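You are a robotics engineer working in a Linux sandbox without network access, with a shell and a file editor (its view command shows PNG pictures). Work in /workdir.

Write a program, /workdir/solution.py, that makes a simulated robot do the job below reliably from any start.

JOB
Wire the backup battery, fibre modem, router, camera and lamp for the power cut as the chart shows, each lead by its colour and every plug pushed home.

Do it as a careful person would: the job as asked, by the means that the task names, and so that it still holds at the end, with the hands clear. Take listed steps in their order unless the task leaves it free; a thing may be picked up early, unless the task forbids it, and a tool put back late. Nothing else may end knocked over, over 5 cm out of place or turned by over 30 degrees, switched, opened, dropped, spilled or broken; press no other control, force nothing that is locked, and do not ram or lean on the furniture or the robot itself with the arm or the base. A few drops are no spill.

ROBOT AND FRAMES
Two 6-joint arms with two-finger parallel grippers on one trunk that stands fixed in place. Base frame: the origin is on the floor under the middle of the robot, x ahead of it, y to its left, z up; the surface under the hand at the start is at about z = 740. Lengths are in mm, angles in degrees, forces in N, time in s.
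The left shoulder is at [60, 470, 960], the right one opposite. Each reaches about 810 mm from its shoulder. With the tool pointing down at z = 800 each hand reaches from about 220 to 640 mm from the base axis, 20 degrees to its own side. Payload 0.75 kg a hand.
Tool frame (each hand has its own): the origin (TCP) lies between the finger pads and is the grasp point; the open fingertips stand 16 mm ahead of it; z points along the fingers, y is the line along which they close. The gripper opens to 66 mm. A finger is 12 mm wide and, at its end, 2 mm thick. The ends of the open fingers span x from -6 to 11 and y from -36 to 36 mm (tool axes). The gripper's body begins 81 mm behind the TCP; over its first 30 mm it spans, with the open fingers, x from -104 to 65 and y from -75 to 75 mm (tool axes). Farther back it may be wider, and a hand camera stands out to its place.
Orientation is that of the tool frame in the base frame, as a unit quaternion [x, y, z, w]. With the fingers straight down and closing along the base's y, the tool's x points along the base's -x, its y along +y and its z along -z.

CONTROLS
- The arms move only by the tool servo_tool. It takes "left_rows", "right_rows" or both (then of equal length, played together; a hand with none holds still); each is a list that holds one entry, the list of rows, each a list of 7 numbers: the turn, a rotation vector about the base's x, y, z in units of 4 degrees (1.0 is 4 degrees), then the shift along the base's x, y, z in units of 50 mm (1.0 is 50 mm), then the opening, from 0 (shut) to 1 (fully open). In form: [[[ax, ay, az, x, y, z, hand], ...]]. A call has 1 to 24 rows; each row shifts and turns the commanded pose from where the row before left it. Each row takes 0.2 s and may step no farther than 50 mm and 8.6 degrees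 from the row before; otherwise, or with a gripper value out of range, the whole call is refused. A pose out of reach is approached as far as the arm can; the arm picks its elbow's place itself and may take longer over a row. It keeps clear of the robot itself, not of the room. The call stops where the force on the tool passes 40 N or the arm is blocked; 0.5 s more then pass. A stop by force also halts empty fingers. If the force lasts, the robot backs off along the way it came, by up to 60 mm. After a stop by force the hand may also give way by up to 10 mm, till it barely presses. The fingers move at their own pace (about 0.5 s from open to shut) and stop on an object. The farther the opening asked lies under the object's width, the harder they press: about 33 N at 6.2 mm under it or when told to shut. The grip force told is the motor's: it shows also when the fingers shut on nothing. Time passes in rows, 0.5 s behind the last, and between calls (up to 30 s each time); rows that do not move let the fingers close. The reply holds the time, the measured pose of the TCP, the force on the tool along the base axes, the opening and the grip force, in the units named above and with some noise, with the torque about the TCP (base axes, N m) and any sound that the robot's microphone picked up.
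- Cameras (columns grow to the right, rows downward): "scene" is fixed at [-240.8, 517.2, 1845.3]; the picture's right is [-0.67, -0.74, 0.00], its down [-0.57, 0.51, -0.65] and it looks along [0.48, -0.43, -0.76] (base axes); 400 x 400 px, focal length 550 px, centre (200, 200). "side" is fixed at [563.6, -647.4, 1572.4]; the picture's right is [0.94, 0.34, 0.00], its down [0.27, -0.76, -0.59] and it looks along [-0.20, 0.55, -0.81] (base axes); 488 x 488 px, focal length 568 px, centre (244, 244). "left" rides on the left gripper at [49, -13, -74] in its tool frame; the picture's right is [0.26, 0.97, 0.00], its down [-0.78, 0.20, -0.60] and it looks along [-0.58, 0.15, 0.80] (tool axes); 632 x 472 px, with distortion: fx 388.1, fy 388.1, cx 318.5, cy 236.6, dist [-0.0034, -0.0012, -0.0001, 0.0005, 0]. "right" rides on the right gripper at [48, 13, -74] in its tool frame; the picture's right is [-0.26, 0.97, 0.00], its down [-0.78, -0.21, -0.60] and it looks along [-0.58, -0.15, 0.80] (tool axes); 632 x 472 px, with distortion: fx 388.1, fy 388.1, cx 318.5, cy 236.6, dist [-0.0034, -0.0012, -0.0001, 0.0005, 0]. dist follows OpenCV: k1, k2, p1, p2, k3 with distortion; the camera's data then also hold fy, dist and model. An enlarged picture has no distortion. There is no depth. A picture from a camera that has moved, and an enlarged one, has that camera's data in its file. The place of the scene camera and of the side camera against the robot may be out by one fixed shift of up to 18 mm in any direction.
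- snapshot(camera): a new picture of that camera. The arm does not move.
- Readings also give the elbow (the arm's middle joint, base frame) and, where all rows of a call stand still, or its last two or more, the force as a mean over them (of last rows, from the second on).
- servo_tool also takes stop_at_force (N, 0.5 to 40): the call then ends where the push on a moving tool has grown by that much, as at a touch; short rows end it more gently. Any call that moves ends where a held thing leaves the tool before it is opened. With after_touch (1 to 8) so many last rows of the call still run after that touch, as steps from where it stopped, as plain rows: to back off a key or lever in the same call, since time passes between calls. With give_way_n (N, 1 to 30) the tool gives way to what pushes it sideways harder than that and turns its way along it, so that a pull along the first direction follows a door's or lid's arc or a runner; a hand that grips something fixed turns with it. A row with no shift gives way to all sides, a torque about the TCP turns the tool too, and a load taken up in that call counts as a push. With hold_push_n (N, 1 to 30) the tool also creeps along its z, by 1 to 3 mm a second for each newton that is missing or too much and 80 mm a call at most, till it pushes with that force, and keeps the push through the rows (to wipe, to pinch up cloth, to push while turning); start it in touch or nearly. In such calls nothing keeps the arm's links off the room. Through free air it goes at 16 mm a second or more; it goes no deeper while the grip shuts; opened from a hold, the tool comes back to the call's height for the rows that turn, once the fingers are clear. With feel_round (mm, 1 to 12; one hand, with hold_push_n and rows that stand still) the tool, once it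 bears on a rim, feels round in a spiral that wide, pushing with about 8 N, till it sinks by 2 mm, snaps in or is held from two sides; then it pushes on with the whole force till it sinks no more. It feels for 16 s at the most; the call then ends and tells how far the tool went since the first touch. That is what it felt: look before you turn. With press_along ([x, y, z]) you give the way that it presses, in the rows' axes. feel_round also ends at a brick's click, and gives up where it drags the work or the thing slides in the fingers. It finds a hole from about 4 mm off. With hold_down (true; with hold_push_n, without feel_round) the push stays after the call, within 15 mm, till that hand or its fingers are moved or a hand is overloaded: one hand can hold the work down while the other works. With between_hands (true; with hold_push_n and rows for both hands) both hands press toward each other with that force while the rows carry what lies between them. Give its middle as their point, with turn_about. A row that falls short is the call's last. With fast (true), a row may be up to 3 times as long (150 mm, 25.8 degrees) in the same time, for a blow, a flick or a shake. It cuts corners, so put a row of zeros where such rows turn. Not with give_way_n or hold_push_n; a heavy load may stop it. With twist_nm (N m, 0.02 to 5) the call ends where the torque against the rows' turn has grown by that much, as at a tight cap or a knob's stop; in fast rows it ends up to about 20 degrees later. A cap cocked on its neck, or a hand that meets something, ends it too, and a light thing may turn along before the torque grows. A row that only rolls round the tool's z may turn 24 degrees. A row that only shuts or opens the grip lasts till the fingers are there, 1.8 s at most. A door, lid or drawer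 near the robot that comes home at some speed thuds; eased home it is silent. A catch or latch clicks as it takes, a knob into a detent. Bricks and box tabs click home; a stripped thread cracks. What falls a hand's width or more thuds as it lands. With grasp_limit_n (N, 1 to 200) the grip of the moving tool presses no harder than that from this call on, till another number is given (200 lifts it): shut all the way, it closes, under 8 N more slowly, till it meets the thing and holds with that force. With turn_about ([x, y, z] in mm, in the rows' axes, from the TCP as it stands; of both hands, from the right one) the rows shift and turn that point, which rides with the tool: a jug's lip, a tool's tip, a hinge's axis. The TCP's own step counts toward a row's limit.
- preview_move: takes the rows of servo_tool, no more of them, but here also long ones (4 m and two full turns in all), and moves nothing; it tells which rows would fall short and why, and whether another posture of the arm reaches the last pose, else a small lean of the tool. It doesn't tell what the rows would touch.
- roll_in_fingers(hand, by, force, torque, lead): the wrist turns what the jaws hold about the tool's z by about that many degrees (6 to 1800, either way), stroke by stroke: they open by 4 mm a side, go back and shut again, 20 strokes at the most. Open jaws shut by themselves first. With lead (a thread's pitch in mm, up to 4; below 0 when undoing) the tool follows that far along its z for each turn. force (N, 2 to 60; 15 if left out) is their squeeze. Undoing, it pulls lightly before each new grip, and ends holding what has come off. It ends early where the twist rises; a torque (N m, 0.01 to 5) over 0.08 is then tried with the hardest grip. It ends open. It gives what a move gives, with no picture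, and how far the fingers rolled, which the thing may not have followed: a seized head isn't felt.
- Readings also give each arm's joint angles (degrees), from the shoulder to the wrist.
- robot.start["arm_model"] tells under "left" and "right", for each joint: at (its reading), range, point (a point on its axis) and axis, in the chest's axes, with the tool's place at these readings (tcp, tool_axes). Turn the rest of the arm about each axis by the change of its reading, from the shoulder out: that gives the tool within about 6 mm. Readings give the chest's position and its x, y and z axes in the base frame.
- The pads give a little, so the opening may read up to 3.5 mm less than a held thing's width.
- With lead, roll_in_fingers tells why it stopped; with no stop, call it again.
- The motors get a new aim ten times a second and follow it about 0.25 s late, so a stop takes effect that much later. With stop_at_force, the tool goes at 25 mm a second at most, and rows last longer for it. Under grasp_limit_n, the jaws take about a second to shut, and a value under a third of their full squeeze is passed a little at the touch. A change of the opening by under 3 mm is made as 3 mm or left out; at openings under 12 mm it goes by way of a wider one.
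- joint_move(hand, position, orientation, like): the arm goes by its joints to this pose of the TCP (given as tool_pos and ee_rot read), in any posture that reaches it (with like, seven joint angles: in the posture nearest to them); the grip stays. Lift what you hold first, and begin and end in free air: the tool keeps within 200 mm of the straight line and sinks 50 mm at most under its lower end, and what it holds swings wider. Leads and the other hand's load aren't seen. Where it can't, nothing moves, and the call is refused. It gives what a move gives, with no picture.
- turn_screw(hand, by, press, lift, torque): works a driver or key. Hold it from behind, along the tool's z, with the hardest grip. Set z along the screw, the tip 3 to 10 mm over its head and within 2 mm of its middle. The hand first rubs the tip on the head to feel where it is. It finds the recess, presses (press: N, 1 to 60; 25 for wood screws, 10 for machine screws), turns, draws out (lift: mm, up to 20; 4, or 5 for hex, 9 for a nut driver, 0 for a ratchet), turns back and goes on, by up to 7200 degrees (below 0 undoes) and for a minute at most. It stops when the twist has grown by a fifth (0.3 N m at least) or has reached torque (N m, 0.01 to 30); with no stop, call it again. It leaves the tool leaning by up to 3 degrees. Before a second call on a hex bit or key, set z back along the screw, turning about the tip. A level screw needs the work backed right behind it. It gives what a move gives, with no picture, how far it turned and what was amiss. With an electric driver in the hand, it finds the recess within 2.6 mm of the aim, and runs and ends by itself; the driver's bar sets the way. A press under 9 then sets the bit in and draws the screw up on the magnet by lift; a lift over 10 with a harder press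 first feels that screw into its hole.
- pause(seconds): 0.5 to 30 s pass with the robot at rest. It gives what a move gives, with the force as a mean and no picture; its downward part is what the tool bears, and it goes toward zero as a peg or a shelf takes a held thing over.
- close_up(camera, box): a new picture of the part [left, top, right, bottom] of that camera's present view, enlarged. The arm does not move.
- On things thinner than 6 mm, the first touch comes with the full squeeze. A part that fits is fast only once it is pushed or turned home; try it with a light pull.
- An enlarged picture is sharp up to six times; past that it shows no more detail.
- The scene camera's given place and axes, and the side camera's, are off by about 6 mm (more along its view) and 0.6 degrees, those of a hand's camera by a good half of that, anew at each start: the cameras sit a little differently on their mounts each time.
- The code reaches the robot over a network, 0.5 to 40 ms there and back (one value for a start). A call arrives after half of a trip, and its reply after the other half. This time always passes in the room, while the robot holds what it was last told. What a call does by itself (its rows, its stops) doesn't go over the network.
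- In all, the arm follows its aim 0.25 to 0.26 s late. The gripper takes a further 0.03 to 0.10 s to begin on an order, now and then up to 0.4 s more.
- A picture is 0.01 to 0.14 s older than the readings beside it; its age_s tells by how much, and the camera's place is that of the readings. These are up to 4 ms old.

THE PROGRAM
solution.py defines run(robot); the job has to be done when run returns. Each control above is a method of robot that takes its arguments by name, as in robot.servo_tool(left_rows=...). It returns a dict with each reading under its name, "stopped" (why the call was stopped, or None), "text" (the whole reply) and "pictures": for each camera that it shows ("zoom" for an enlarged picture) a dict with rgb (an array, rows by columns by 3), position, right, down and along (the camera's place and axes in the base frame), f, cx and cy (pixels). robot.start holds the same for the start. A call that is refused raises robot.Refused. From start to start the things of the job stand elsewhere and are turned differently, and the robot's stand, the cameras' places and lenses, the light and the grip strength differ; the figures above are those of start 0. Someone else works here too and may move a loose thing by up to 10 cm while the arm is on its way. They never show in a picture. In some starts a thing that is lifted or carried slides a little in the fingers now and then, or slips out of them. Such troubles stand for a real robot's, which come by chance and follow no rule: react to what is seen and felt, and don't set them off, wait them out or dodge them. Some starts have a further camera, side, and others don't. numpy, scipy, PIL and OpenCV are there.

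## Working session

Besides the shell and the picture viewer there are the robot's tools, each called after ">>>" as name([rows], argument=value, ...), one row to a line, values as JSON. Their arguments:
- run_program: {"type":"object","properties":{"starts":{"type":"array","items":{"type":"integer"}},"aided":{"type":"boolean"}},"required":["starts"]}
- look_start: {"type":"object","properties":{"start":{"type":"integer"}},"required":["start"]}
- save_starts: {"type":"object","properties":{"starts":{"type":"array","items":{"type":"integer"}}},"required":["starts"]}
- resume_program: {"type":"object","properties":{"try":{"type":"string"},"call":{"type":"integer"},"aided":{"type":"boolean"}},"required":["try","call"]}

Start 0 reads:
clock: 0.0
left_tool_pos: [378.7, 175.3, 999.1]
left_ee_rot: [0.002, 1.0, 0.007, -0.008]
left_wrist_force: [-0.2, 0.4, -0.2]
left_moment: [0.04, -0.03, -0.03]
left_gripper_width: 65.9
left_grasp_force: 0.0
left_joint angles: [42.7, 16.1, 0.0, 80.3, 0.1, 85.0, 42.4]
left_elbow: [163.0, 375.1, 1231.9]
right_tool_pos: [315.7, -158.5, 1032.0]
right_ee_rot: [-0.002, 1.0, -0.007, -0.006]
right_wrist_force: [-0.5, -0.1, -0.9]
right_moment: [0.0, 0.04, 0.01]
right_gripper_width: 65.9
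right_grasp_force: 0.0
right_joint angles: [50.6, 9.3, 0.0, 83.5, 0.1, 88.3, 50.4]
right_elbow: [128.1, -386.9, 1245.9]
chest position: [-0.0, 0.0, 960.0]
chest axes: [[1.0, 0.0, 0.0], [0.0, 1.0, 0.0], [0.0, 0.0, 1.0]]
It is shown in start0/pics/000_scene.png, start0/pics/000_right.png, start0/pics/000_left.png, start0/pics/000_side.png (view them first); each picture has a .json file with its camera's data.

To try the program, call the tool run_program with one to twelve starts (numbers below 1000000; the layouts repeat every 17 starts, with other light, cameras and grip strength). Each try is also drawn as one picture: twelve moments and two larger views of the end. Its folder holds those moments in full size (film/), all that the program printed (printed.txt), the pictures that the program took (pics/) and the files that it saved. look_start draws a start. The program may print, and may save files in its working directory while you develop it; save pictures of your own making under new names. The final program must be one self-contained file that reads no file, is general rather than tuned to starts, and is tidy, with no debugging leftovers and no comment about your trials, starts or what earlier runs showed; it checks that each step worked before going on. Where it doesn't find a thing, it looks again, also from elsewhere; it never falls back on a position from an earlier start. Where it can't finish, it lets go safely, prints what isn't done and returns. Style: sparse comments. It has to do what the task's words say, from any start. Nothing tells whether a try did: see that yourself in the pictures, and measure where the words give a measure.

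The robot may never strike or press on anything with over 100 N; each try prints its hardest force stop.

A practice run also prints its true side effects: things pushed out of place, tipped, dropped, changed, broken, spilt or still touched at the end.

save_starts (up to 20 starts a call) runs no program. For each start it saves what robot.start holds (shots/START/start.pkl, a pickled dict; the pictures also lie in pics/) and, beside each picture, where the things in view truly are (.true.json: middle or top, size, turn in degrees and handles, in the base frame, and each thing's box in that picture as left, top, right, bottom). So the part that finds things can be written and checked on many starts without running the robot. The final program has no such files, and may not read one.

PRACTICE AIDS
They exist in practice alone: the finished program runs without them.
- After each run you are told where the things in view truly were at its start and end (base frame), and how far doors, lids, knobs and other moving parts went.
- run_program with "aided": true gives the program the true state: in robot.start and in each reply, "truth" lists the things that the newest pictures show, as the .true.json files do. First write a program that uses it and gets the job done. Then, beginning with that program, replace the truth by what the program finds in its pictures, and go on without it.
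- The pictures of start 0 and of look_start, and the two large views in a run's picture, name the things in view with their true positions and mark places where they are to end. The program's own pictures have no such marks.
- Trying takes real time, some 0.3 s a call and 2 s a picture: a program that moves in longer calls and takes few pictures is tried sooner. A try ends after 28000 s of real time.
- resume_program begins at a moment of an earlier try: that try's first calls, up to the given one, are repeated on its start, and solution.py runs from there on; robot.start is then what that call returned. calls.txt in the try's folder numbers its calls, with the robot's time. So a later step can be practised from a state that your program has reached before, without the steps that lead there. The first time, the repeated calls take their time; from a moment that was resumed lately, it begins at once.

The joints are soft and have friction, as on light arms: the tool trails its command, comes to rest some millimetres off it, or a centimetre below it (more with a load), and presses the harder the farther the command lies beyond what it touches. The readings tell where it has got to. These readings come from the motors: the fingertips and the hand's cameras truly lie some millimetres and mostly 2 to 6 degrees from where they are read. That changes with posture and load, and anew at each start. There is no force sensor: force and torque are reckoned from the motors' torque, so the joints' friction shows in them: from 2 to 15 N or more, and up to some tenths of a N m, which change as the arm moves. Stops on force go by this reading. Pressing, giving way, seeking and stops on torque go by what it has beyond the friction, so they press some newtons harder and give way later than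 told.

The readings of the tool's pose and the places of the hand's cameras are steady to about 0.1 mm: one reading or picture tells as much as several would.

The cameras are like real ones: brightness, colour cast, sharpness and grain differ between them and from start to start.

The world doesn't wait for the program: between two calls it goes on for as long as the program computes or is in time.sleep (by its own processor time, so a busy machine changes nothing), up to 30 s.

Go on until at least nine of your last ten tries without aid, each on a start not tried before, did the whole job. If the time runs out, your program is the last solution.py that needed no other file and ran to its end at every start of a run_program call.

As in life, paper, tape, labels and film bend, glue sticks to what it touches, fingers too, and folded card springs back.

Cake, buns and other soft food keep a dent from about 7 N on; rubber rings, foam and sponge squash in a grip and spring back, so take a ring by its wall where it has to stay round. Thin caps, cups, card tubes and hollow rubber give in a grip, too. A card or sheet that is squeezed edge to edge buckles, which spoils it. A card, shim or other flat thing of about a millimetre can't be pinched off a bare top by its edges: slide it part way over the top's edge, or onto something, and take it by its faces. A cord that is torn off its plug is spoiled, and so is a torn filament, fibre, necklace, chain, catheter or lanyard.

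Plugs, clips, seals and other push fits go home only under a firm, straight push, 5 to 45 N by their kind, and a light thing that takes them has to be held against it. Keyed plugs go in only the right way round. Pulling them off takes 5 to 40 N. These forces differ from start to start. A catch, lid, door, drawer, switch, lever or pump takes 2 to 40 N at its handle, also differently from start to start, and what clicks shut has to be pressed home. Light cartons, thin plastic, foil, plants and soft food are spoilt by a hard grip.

```bash
cd /workdir; ls -laR . | head -100; for f in start0/pics/*.json; do echo $f; cat $f; echo; done; nproc; free -g
```

```text
.:
total 16
drwxr-xr-x  4 agent agent 4096 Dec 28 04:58 .
drwxr-xr-x 22 root  root  4096 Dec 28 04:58 ..
drwxr-xr-x  2 agent agent 4096 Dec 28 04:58 pics
drwxr-xr-x  3 agent agent 4096 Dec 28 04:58 start0

./pics:
total 8
drwxr-xr-x 2 agent agent 4096 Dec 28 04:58 .
drwxr-xr-x 4 agent agent 4096 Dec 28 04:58 ..

./start0:
total 12
drwxr-xr-x 3 agent agent 4096 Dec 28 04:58 .
drwxr-xr-x 4 agent agent 4096 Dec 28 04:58 ..
drwxr-xr-x 2 agent agent 4096 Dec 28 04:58 pics

./start0/pics:
total 1508
drwxr-xr-x 2 agent agent   4096 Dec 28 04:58 .
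drwxr-xr-x 3 agent agent   4096 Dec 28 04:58 ..
-rw-r--r-- 1 agent agent    275 Jan  1  1970 000_left.json
-rw-r--r-- 1 agent agent 440375 Jan  1  1970 000_left.png
-rw-r--r-- 1 agent agent    277 Jan  1  1970 000_right.json
-rw-r--r-- 1 agent agent 428694 Jan  1  1970 000_right.png
-rw-r--r-- 1 agent agent    197 Jan  1  1970 000_scene.json
-rw-r--r-- 1 agent agent 265645 Jan  1  1970 000_scene.png
-rw-r--r-- 1 agent agent    195 Jan  1  1970 000_side.json
-rw-r--r-- 1 agent agent 379336 Jan  1  1970 000_side.png
start0/pics/000_left.json
{"position": [331.9, 160.8, 1074.4], "right": [-0.2518, 0.9677, 0.017], "down": [0.7856, 0.1941, 0.5875], "along": [0.5651, 0.1613, -0.8091], "f": 388.1, "cx": 318.5, "cy": 236.6, "fy": 388.1, "dist": [-0.0034, -0.0012, -0.0001, 0.0005, 0], "model": "radial", "age_s": 0.046}
start0/pics/000_right.json
{"position": [268.0, -144.8, 1106.2], "right": [0.2521, 0.9675, -0.0183], "down": [0.7838, -0.193, 0.5903], "along": [0.5677, -0.1631, -0.807], "f": 388.1, "cx": 318.5, "cy": 236.6, "fy": 388.1, "dist": [-0.0034, -0.0012, -0.0001, 0.0005, 0], "model": "radial", "age_s": 0.049}
start0/pics/000_scene.json
{"position": [-240.8, 517.2, 1845.3], "right": [-0.6677, -0.7445, 0.0], "down": [-0.5651, 0.5068, -0.6511], "along": [0.4847, -0.4347, -0.759], "f": 549.5, "cx": 200.0, "cy": 200.0, "age_s": 0.049}
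start0/pics/000_side.json
{"position": [563.6, -647.4, 1572.4], "right": [0.9409, 0.3387, 0.0], "down": [0.2737, -0.7602, -0.5892], "along": [-0.1996, 0.5544, -0.808], "f": 568.3, "cx": 244.0, "cy": 244.0, "age_s": 0.051}
2
               total        used        free      shared  buff/cache   available
Mem:               3           0           3           0           0           3
Swap:              0           0           0
```

View /workdir/start0/pics/000_scene.png

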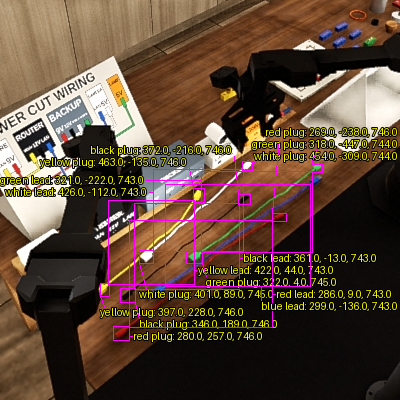

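View /workdir/start0/pics/000_right.png

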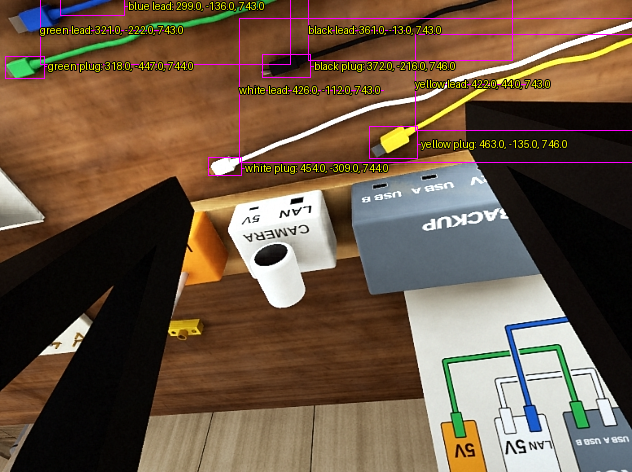

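View /workdir/start0/pics/000_left.png

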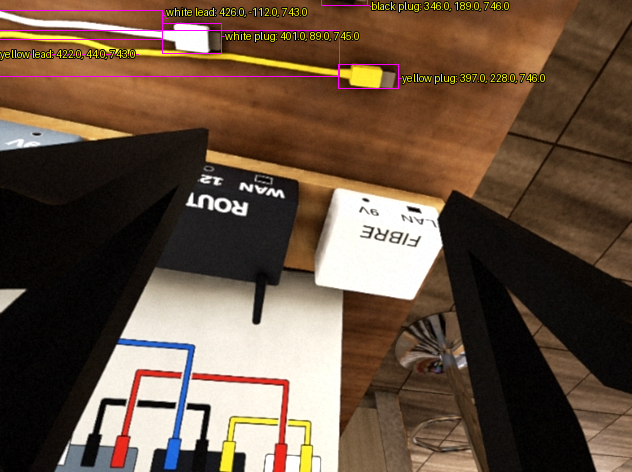

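View /workdir/start0/pics/000_side.png

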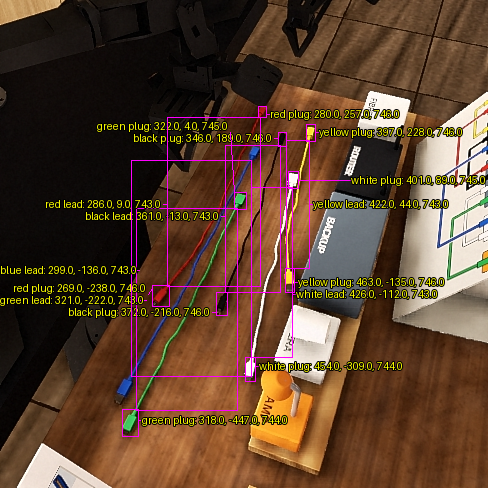

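>>> save_starts(starts=[0,1,2,3,4,5,6,7,8,9,10,11,12,13,14,15,16])

```text
shots/0: start.pkl, pics/000_scene.true.json, pics/000_right.true.json, pics/000_left.true.json, pics/000_side.true.json
shots/1: start.pkl, pics/000_scene.true.json, pics/000_right.true.json, pics/000_left.true.json, pics/000_side.true.json
shots/2: start.pkl, pics/000_scene.true.json, pics/000_right.true.json, pics/000_left.true.json, pics/000_side.true.json
shots/3: start.pkl, pics/000_scene.true.json, pics/000_right.true.json, pics/000_left.true.json, pics/000_side.true.json
shots/4: start.pkl, pics/000_scene.true.json, pics/000_right.true.json, pics/000_left.true.json, pics/000_side.true.json
shots/5: start.pkl, pics/000_scene.true.json, pics/000_right.true.json, pics/000_left.true.json, pics/000_side.true.json
shots/6: start.pkl, pics/000_scene.true.json, pics/000_right.true.json, pics/000_left.true.json, pics/000_side.true.json
shots/7: start.pkl, pics/000_scene.true.json, pics/000_right.true.json, pics/000_left.true.json, pics/000_side.true.json
shots/8: start.pkl, pics/000_scene.true.json, pics/000_right.true.json, pics/000_left.true.json, pics/000_side.true.json
shots/9: start.pkl, pics/000_scene.true.json, pics/000_right.true.json, pics/000_left.true.json, pics/000_side.true.json
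shots/10: start.pkl, pics/000_scene.true.json, pics/000_right.true.json, pics/000_left.true.json, pics/000_side.true.json
shots/11: start.pkl, pics/000_scene.true.json, pics/000_right.true.json, pics/000_left.true.json, pics/000_side.true.json
shots/12: start.pkl, pics/000_scene.true.json, pics/000_right.true.json, pics/000_left.true.json, pics/000_side.true.json
shots/13: start.pkl, pics/000_scene.true.json, pics/000_right.true.json, pics/000_left.true.json, pics/000_side.true.json
shots/14: start.pkl, pics/000_scene.true.json, pics/000_right.true.json, pics/000_left.true.json, pics/000_side.true.json
shots/15: start.pkl, pics/000_scene.true.json, pics/000_right.true.json, pics/000_left.true.json, pics/000_side.true.json
shots/16: start.pkl, pics/000_scene.true.json, pics/000_right.true.json, pics/000_left.true.json, pics/000_side.true.json
```

```bash
cd /workdir; ls -R shots/0; cat shots/0/pics/000_side.true.json; echo; python3 -c "
import pickle
d=pickle.load(open('shots/0/start.pkl','rb'))
for k,v in d.items():
    if k=='pictures':
        for c,p in v.items():
            print(c,{a:(b.shape if a=='rgb' else b) for a,b in p.items()})
    else: print(k,':',v)
"; python3 -c "import cv2,scipy,numpy,sys; print(cv2.__version__,scipy.__version__,numpy.__version__,sys.version)"; pip list 2>/dev/null
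```

```text
shots/0:
pics
start.pkl

shots/0/pics:
000_left.json
000_left.png
000_left.true.json
000_right.json
000_right.png
000_right.true.json
000_scene.json
000_scene.png
000_scene.true.json
000_side.json
000_side.png
000_side.true.json
{"time_s": 0.0, "things": [{"name": "yellow lead", "centre": [422.0, 44.0, 743.0], "corners": [[399.0, 206.0, 746.0], [399.0, 206.0, 746.0], [456.0, -115.0, 746.0], [456.0, -115.0, 746.0]], "top_z": 746.0, "box": [286, 140, 309, 268]}, {"name": "yellow plug", "centre": [397.0, 228.0, 746.0], "size": [14.0, 12.0, 47.0], "yaw": 7.0, "tilt": 90, "foot_top_z": [740.0, 752.0], "box": [306, 124, 315, 141]}, {"name": "yellow plug", "centre": [463.0, -135.0, 746.0], "size": [14.0, 12.0, 47.0], "yaw": -160.0, "tilt": 90, "foot_top_z": [740.0, 752.0], "box": [285, 268, 294, 292]}, {"name": "white lead", "centre": [426.0, -112.0, 743.0], "corners": [[404.0, 69.0, 745.0], [404.0, 69.0, 745.0], [451.0, -292.0, 744.0], [451.0, -292.0, 744.0]], "top_z": 745.0, "box": [251, 187, 292, 357]}, {"name": "white plug", "centre": [401.0, 89.0, 745.0], "size": [17.0, 10.0, 43.0], "yaw": 8.0, "tilt": 90, "foot_top_z": [740.0, 750.0], "box": [288, 171, 298, 188]}, {"name": "white plug", "centre": [454.0, -309.0, 744.0], "size": [13.0, 9.0, 38.0], "yaw": -171.0, "tilt": 90, "foot_top_z": [740.0, 749.0], "box": [245, 357, 255, 381]}, {"name": "black lead", "centre": [361.0, -13.0, 743.0], "corners": [[347.0, 170.0, 746.0], [347.0, 170.0, 746.0], [370.0, -197.0, 746.0], [370.0, -197.0, 746.0]], "top_z": 746.0, "box": [225, 145, 280, 292]}, {"name": "black plug", "centre": [346.0, 189.0, 746.0], "size": [12.0, 12.0, 44.0], "yaw": 4.0, "tilt": 90, "foot_top_z": [739.0, 753.0], "box": [278, 132, 286, 146]}, {"name": "black plug", "centre": [372.0, -216.0, 746.0], "size":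 [12.0, 12.0, 44.0], "yaw": -176.0, "tilt": 90, "foot_top_z": [739.0, 753.0], "box": [216, 292, 227, 315]}, {"name": "green lead", "centre": [321.0, -222.0, 743.0], "corners": [[322.0, -16.0, 745.0], [322.0, -16.0, 745.0], [318.0, -429.0, 744.0], [318.0, -429.0, 744.0]], "top_z": 745.0, "box": [136, 208, 237, 410]}, {"name": "green plug", "centre": [322.0, 4.0, 745.0], "size": [17.0, 10.0, 43.0], "yaw": 0.0, "tilt": 90, "foot_top_z": [740.0, 750.0], "box": [234, 192, 246, 209]}, {"name": "green plug", "centre": [318.0, -447.0, 744.0], "size": [13.0, 9.0, 38.0], "yaw": 180.0, "tilt": 90, "foot_top_z": [740.0, 749.0], "box": [122, 409, 138, 436]}, {"name": "red lead", "centre": [286.0, 9.0, 743.0], "corners": [[280.0, 238.0, 746.0], [280.0, 238.0, 746.0], [273.0, -219.0, 746.0], [273.0, -219.0, 746.0]], "top_z": 746.0, "box": [167, 117, 260, 286]}, {"name": "red plug", "centre": [280.0, 257.0, 746.0], "size": [12.0, 12.0, 44.0], "yaw": 1.0, "tilt": 90, "foot_top_z": [739.0, 753.0], "box": [258, 106, 266, 117]}, {"name": "red plug", "centre": [269.0, -238.0, 746.0], "size": [12.0, 12.0, 44.0], "yaw": 169.0, "tilt": 90, "foot_top_z": [739.0, 753.0], "box": [152, 285, 169, 306]}, {"name": "blue lead", "centre": [299.0, -136.0, 743.0], "corners": [[306.0, 112.0, 746.0], [289.0, -384.0, 746.0], [289.0, -384.0, 746.0], [306.0, 112.0, 746.0]], "top_z": 746.0, "box": [131, 160, 251, 376]}]}
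stopped : None
text : clock: 0.0
left_tool_pos: [378.7, 175.3, 999.1]
left_ee_rot: [0.002, 1.0, 0.007, -0.008]
left_wrist_force: [-0.2, 0.4, -0.2]
left_moment: [0.04, -0.03, -0.03]
left_gripper_width: 65.9
left_grasp_force: 0.0
left_joint angles: [42.7, 16.1, 0.0, 80.3, 0.1, 85.0, 42.4]
left_elbow: [163.0, 375.1, 1231.9]
right_tool_pos: [315.7, -158.5, 1032.0]
right_ee_rot: [-0.002, 1.0, -0.007, -0.006]
right_wrist_force: [-0.5, -0.1, -0.9]
right_moment: [0.0, 0.04, 0.01]
right_gripper_width: 65.9
right_grasp_force: 0.0
right_joint angles: [50.6, 9.3, 0.0, 83.5, 0.1, 88.3, 50.4]
right_elbow: [128.1, -386.9, 1245.9]
chest position: [-0.0, 0.0, 960.0]
chest axes: [[1.0, 0.0, 0.0], [0.0, 1.0, 0.0], [0.0, 0.0, 1.0]]
clock : 0.0
left_tool_pos : [378.7, 175.3, 999.1]
left_ee_rot : [0.002, 1.0, 0.007, -0.008]
left_wrist_force : [-0.2, 0.4, -0.2]
left_moment : [0.04, -0.03, -0.03]
left_gripper_width : 65.9
left_grasp_force : 0.0
left_joint angles : [42.7, 16.1, 0.0, 80.3, 0.1, 85.0, 42.4]
left_elbow : [163.0, 375.1, 1231.9]
right_tool_pos : [315.7, -158.5, 1032.0]
right_ee_rot : [-0.002, 1.0, -0.007, -0.006]
right_wrist_force : [-0.5, -0.1, -0.9]
right_moment : [0.0, 0.04, 0.01]
right_gripper_width : 65.9
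right_grasp_force : 0.0
right_joint angles : [50.6, 9.3, 0.0, 83.5, 0.1, 88.3, 50.4]
right_elbow : [128.1, -386.9, 1245.9]
chest position : [-0.0, 0.0, 960.0]
chest axes : [[1.0, 0.0, 0.0], [0.0, 1.0, 0.0], [0.0, 0.0, 1.0]]
scene {'position': array([-240.8,  517.2, 1845.3]), 'right': array([-0.6677, -0.7445,  0.    ]), 'down': array([-0.5651,  0.5068, -0.6511]), 'along': array([ 0.4847, -0.4347, -0.759 ]), 'f': 549.5, 'cx': 200.0, 'cy': 200.0, 'age_s': 0.049, 'rgb': (400, 400, 3)}
right {'position': array([ 268. , -144.8, 1106.2]), 'right': array([ 0.2521,  0.9675, -0.0183]), 'down': array([ 0.7838, -0.193 ,  0.5903]), 'along': array([ 0.5677, -0.1631, -0.807 ]), 'f': 388.1, 'cx': 318.5, 'cy': 236.6, 'fy': 388.1, 'dist': array([-0.0034, -0.0012, -0.0001,  0.0005,  0.    ]), 'model': 'radial', 'age_s': 0.049, 'rgb': (472, 632, 3)}
left {'position': array([ 331.9,  160.8, 1074.4]), 'right': array([-0.2518,  0.9677,  0.017 ]), 'down': array([0.7856, 0.1941, 0.5875]), 'along': array([ 0.5651,  0.1613, -0.8091]), 'f': 388.1, 'cx': 318.5, 'cy': 236.6, 'fy': 388.1, 'dist': array([-0.0034, -0.0012, -0.0001,  0.0005,  0.    ]), 'model': 'radial', 'age_s': 0.046, 'rgb': (472, 632, 3)}
side {'position': array([ 563.6, -647.4, 1572.4]), 'right': array([0.9409, 0.3387, 0.    ]), 'down': array([ 0.2737, -0.7602, -0.5892]), 'along': array([-0.1996,  0.5544, -0.808 ]), 'f': 568.3, 'cx': 244.0, 'cy': 244.0, 'age_s': 0.051, 'rgb': (488, 488, 3)}
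arm_model : {'left': {'at': [42.73, 16.05, 0.0, 80.26, 0.06, 84.97, 42.43], 'range': [[-175.0, 175.0], [-104.0, 70.0], [0.0, 0.0], [2.0, 178.0], [-175.0, 175.0], [-105.0, 126.0], [-175.0, 175.0]], 'point': [[60.0, 470.0, -48.1], [60.0, 470.0, 0.0], [60.0, 470.0, 0.0], [163.0, 374.9, 271.8], [309.0, 240.0, 249.9], [382.0, 172.5, 238.9], [380.2, 174.0, 134.2]], 'axis': [[0.0, 0.0, -1.0], [0.6786, 0.7345, 0.0], [0.0, 0.0, 0.0], [0.6786, 0.7345, 0.0], [-0.7301, 0.6745, 0.1099], [0.6785, 0.7346, -0.001], [0.017, -0.0143, 0.9998]], 'slides': [False, False, False, False, False, False, False], 'tcp': [378.7, 175.4, 39.2], 'tool_axes': [[-0.9999, 0.0043, 0.0163], [0.0045, 0.9999, 0.0143], [-0.0162, 0.0143, -0.9998]]}, 'right': {'at': [50.61, 9.32, 0.0, 83.54, 0.08, 88.28, 50.36], 'range': [[-175.0, 175.0], [-104.0, 70.0], [0.0, 0.0], [2.0, 178.0], [-175.0, 175.0], [-105.0, 126.0], [-175.0, 175.0]], 'point': [[60.0, -470.0, -48.0], [60.0, -470.0, 0.0], [60.0, -470.0, 0.0], [128.1, -387.0, 286.4], [254.9, -232.7, 276.4], [318.3, -155.5, 271.4], [316.8, -157.0, 166.7]], 'axis': [[0.0, 0.0, 1.0], [-0.7728, 0.6346, 0.0], [0.0, 0.0, 0.0], [-0.7728, 0.6346, 0.0], [0.6338, 0.7719, -0.0499], [-0.7728, 0.6347, 0.0014], [-0.0137, -0.0145, -0.9998]], 'slides': [False, False, False, False, False, False, False], 'tcp': [315.6, -158.4, 71.7], 'tool_axes': [[-0.9999, -0.0034, 0.013], [-0.0035, 0.9999, -0.0145], [-0.0129, -0.0145, -0.9998]]}}
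4.12.0 1.16.1 2.3.5 3.13.15 (main, Aug  5 2026, 12:25:43) [GCC 15.3.0]
```

```bash
cd /workdir; mkdir -p v; cat > montage.py <<'E'
import pickle,numpy as np,cv2
S={s:pickle.load(open(f'shots/{s}/start.pkl','rb')) for s in range(17)}
for s,d in S.items():
    print(s,list(d['pictures']),d['left_tool_pos'],d['right_tool_pos'],d['chest position'],{c:(p['rgb'].shape,np.round(p['position']),p['f']) for c,p in d['pictures'].items()})
for cam in ['scene','side']:
    ims=[]
    for s,d in S.items():
        if cam in d['pictures']:
            im=cv2.resize(d['pictures'][cam]['rgb'][:,:,::-1],(600,600),interpolation=cv2.INTER_CUBIC)
            cv2.putText(im,str(s),(5,30),0,1,(0,255,255),2); ims.append(im)
    while len(ims)%6: ims.append(np.zeros_like(ims[0]))
    for k in range(len(ims)//6):
        a=ims[6*k:6*k+6]
        cv2.imwrite(f'v/{cam}{k}.png',np.vstack([np.hstack(a[:3]),np.hstack(a[3:])]))
E
python3 montage.py; ls v
```

```text
0 ['scene', 'right', 'left', 'side'] [378.7, 175.3, 999.1] [315.7, -158.5, 1032.0] [-0.0, 0.0, 960.0] {'scene': ((400, 400, 3), array([-241.,  517., 1845.]), 549.5), 'right': ((472, 632, 3), array([ 268., -145., 1106.]), 388.1), 'left': ((472, 632, 3), array([ 332.,  161., 1074.]), 388.1), 'side': ((488, 488, 3), array([ 564., -647., 1572.]), 568.3)}
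1 ['scene', 'right', 'left', 'side'] [377.8, 179.2, 998.8] [325.9, -135.0, 999.5] [-0.2, -0.0, 960.0] {'scene': ((400, 400, 3), array([-257.,  396., 1358.]), 383.6), 'right': ((472, 632, 3), array([ 278., -121., 1074.]), 388.1), 'left': ((472, 632, 3), array([ 331.,  166., 1074.]), 388.1), 'side': ((488, 488, 3), array([ 194., -771., 1357.]), 512.2)}
2 ['scene', 'right', 'left', 'side'] [359.6, 213.7, 1043.8] [339.6, -93.3, 1024.8] [-0.0, -0.1, 960.0] {'scene': ((400, 400, 3), array([ 228.,  694., 1353.]), 422.8), 'right': ((472, 632, 3), array([ 292.,  -80., 1099.]), 388.1), 'left': ((472, 632, 3), array([ 314.,  200., 1119.]), 388.1), 'side': ((488, 488, 3), array([ 183., -746., 1352.]), 552.3)}
3 ['scene', 'right', 'left', 'side'] [323.9, 142.2, 1022.3] [309.0, -172.4, 1077.9] [0.0, -0.0, 960.0] {'scene': ((400, 400, 3), array([ -155., -1005.,  1527.]), 549.5), 'right': ((472, 632, 3), array([ 262., -158., 1152.]), 388.1), 'left': ((472, 632, 3), array([ 278.,  129., 1097.]), 388.1), 'side': ((488, 488, 3), array([ 255.,  641., 1359.]), 425.3)}
4 ['scene', 'right', 'left', 'side'] [363.4, 205.2, 1024.0] [319.3, -151.5, 1059.7] [0.0, 0.0, 960.1] {'scene': ((400, 400, 3), array([ 110.,  693., 1377.]), 532.4), 'right': ((472, 632, 3), array([ 272., -137., 1134.]), 388.1), 'left': ((472, 632, 3), array([ 315.,  192., 1099.]), 388.1), 'side': ((488, 488, 3), array([  43., -744., 1378.]), 546.8)}
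5 ['scene', 'right', 'left', 'side'] [347.5, 232.6, 1057.7] [342.0, -82.8, 998.2] [0.2, 0.1, 960.1] {'scene': ((400, 400, 3), array([ 246., -139., 1807.]), 451.1), 'right': ((472, 632, 3), array([ 294.,  -69., 1072.]), 388.1), 'left': ((472, 632, 3), array([ 299.,  218., 1133.]), 388.1), 'side': ((488, 488, 3), array([ 662.,  536., 1602.]), 535.7)}
6 ['scene', 'right', 'left', 'side'] [282.2, 64.0, 1048.1] [319.1, -151.7, 1022.1] [-0.0, 0.0, 959.8] {'scene': ((400, 400, 3), array([  12., -800., 1365.]), 446.0), 'right': ((472, 632, 3), array([ 271., -137., 1097.]), 388.1), 'left': ((472, 632, 3), array([ 233.,   50., 1123.]), 388.1), 'side': ((488, 488, 3), array([-600.,  973., 1725.]), 670.4)}
7 ['scene', 'right', 'left', 'side'] [365.5, 202.5, 1030.3] [278.6, -75.4, 1059.2] [-0.1, 0.0, 960.1] {'scene': ((400, 400, 3), array([ 117., -733., 1426.]), 420.0), 'right': ((472, 632, 3), array([ 231.,  -62., 1134.]), 388.1), 'left': ((472, 632, 3), array([ 318.,  188., 1105.]), 388.1), 'side': ((488, 488, 3), array([-145., 1058., 1972.]), 670.4)}
8 ['scene', 'right', 'left', 'side'] [260.3, 128.5, 1096.4] [325.1, -136.8, 1028.9] [0.0, 0.0, 960.1] {'scene': ((400, 400, 3), array([  39., -740., 1382.]), 409.8), 'right': ((472, 632, 3), array([ 277., -123., 1103.]), 388.1), 'left': ((472, 632, 3), array([ 212.,  114., 1171.]), 388.1), 'side': ((488, 488, 3), array([ 602.,  511., 1556.]), 532.8)}
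9 ['scene', 'right', 'left', 'side'] [313.6, 165.5, 1063.5] [338.7, -95.0, 998.5] [-0.1, -0.1, 960.1] {'scene': ((400, 400, 3), array([ 244.,  714., 1436.]), 403.7), 'right': ((472, 632, 3), array([ 291.,  -81., 1073.]), 388.1), 'left': ((472, 632, 3), array([ 266.,  153., 1138.]), 388.1), 'side': ((488, 488, 3), array([ 610., 1072., 2148.]), 670.4)}
10 ['scene', 'right', 'left', 'side'] [338.1, 102.8, 1026.2] [345.5, -234.9, 1061.8] [-0.1, -0.1, 959.9] {'scene': ((400, 400, 3), array([  165., -1024.,  1693.]), 549.5), 'right': ((472, 632, 3), array([ 298., -221., 1136.]), 388.1), 'left': ((472, 632, 3), array([ 289.,   89., 1101.]), 388.1), 'side': ((488, 488, 3), array([-551.,  647., 1945.]), 670.4)}
11 ['scene', 'right', 'left', 'side'] [351.2, 27.2, 996.5] [338.5, -245.5, 1104.5] [0.1, 0.0, 960.0] {'scene': ((400, 400, 3), array([ 302., -813., 1548.]), 456.8), 'right': ((472, 632, 3), array([ 291., -232., 1179.]), 388.1), 'left': ((472, 632, 3), array([ 302.,   13., 1071.]), 388.1), 'side': ((488, 488, 3), array([ 382.,  630., 1366.]), 488.2)}
12 ['scene', 'right', 'left', 'side'] [315.6, 160.0, 1035.0] [333.8, -111.9, 1040.7] [-0.1, 0.1, 959.9] {'scene': ((400, 400, 3), array([ 258.,  692., 1470.]), 432.3), 'right': ((472, 632, 3), array([ 286.,  -98., 1115.]), 388.1), 'left': ((472, 632, 3), array([ 267.,  145., 1110.]), 388.1), 'side': ((488, 488, 3), array([ 306., -645., 1504.]), 503.4)}
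13 ['scene', 'right', 'left', 'side'] [348.7, 52.6, 997.3] [340.0, -243.0, 1054.9] [-0.1, 0.0, 959.9] {'scene': ((400, 400, 3), array([ 138.,  687., 1155.]), 459.0), 'right': ((472, 632, 3), array([ 292., -230., 1129.]), 388.1), 'left': ((472, 632, 3), array([ 302.,   38., 1072.]), 388.1), 'side': ((488, 488, 3), array([  228., -1063.,  1852.]), 670.4)}
14 ['scene', 'right', 'left', 'side'] [325.9, 138.6, 1054.1] [377.0, -178.0, 999.1] [-0.0, -0.1, 960.0] {'scene': ((400, 400, 3), array([ 551.,  575., 1536.]), 435.8), 'right': ((472, 632, 3), array([ 330., -165., 1073.]), 388.1), 'left': ((472, 632, 3), array([ 279.,  124., 1129.]), 388.1), 'side': ((488, 488, 3), array([-205., -763., 1812.]), 670.4)}
15 ['scene', 'right', 'left', 'side'] [329.7, 127.4, 1029.0] [307.8, -174.0, 1057.5] [-0.2, -0.0, 960.0] {'scene': ((400, 400, 3), array([ 141., -718., 1469.]), 417.7), 'right': ((472, 632, 3), array([ 260., -160., 1132.]), 388.1), 'left': ((472, 632, 3), array([ 284.,  114., 1104.]), 388.1), 'side': ((488, 488, 3), array([  -43., -1276.,  1934.]), 670.4)}
16 ['scene', 'right', 'left', 'side'] [279.5, 76.9, 1060.2] [348.7, -229.5, 1054.0] [-0.1, -0.2, 960.1] {'scene': ((400, 400, 3), array([ 385.,  684., 1379.]), 327.1), 'right': ((472, 632, 3), array([ 301., -216., 1128.]), 388.1), 'left': ((472, 632, 3), array([ 230.,   63., 1135.]), 388.1), 'side': ((488, 488, 3), array([ 336., 1332., 1754.]), 670.4)}
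scene0.png
scene1.png
scene2.png
side0.png
side1.png
side2.png
```

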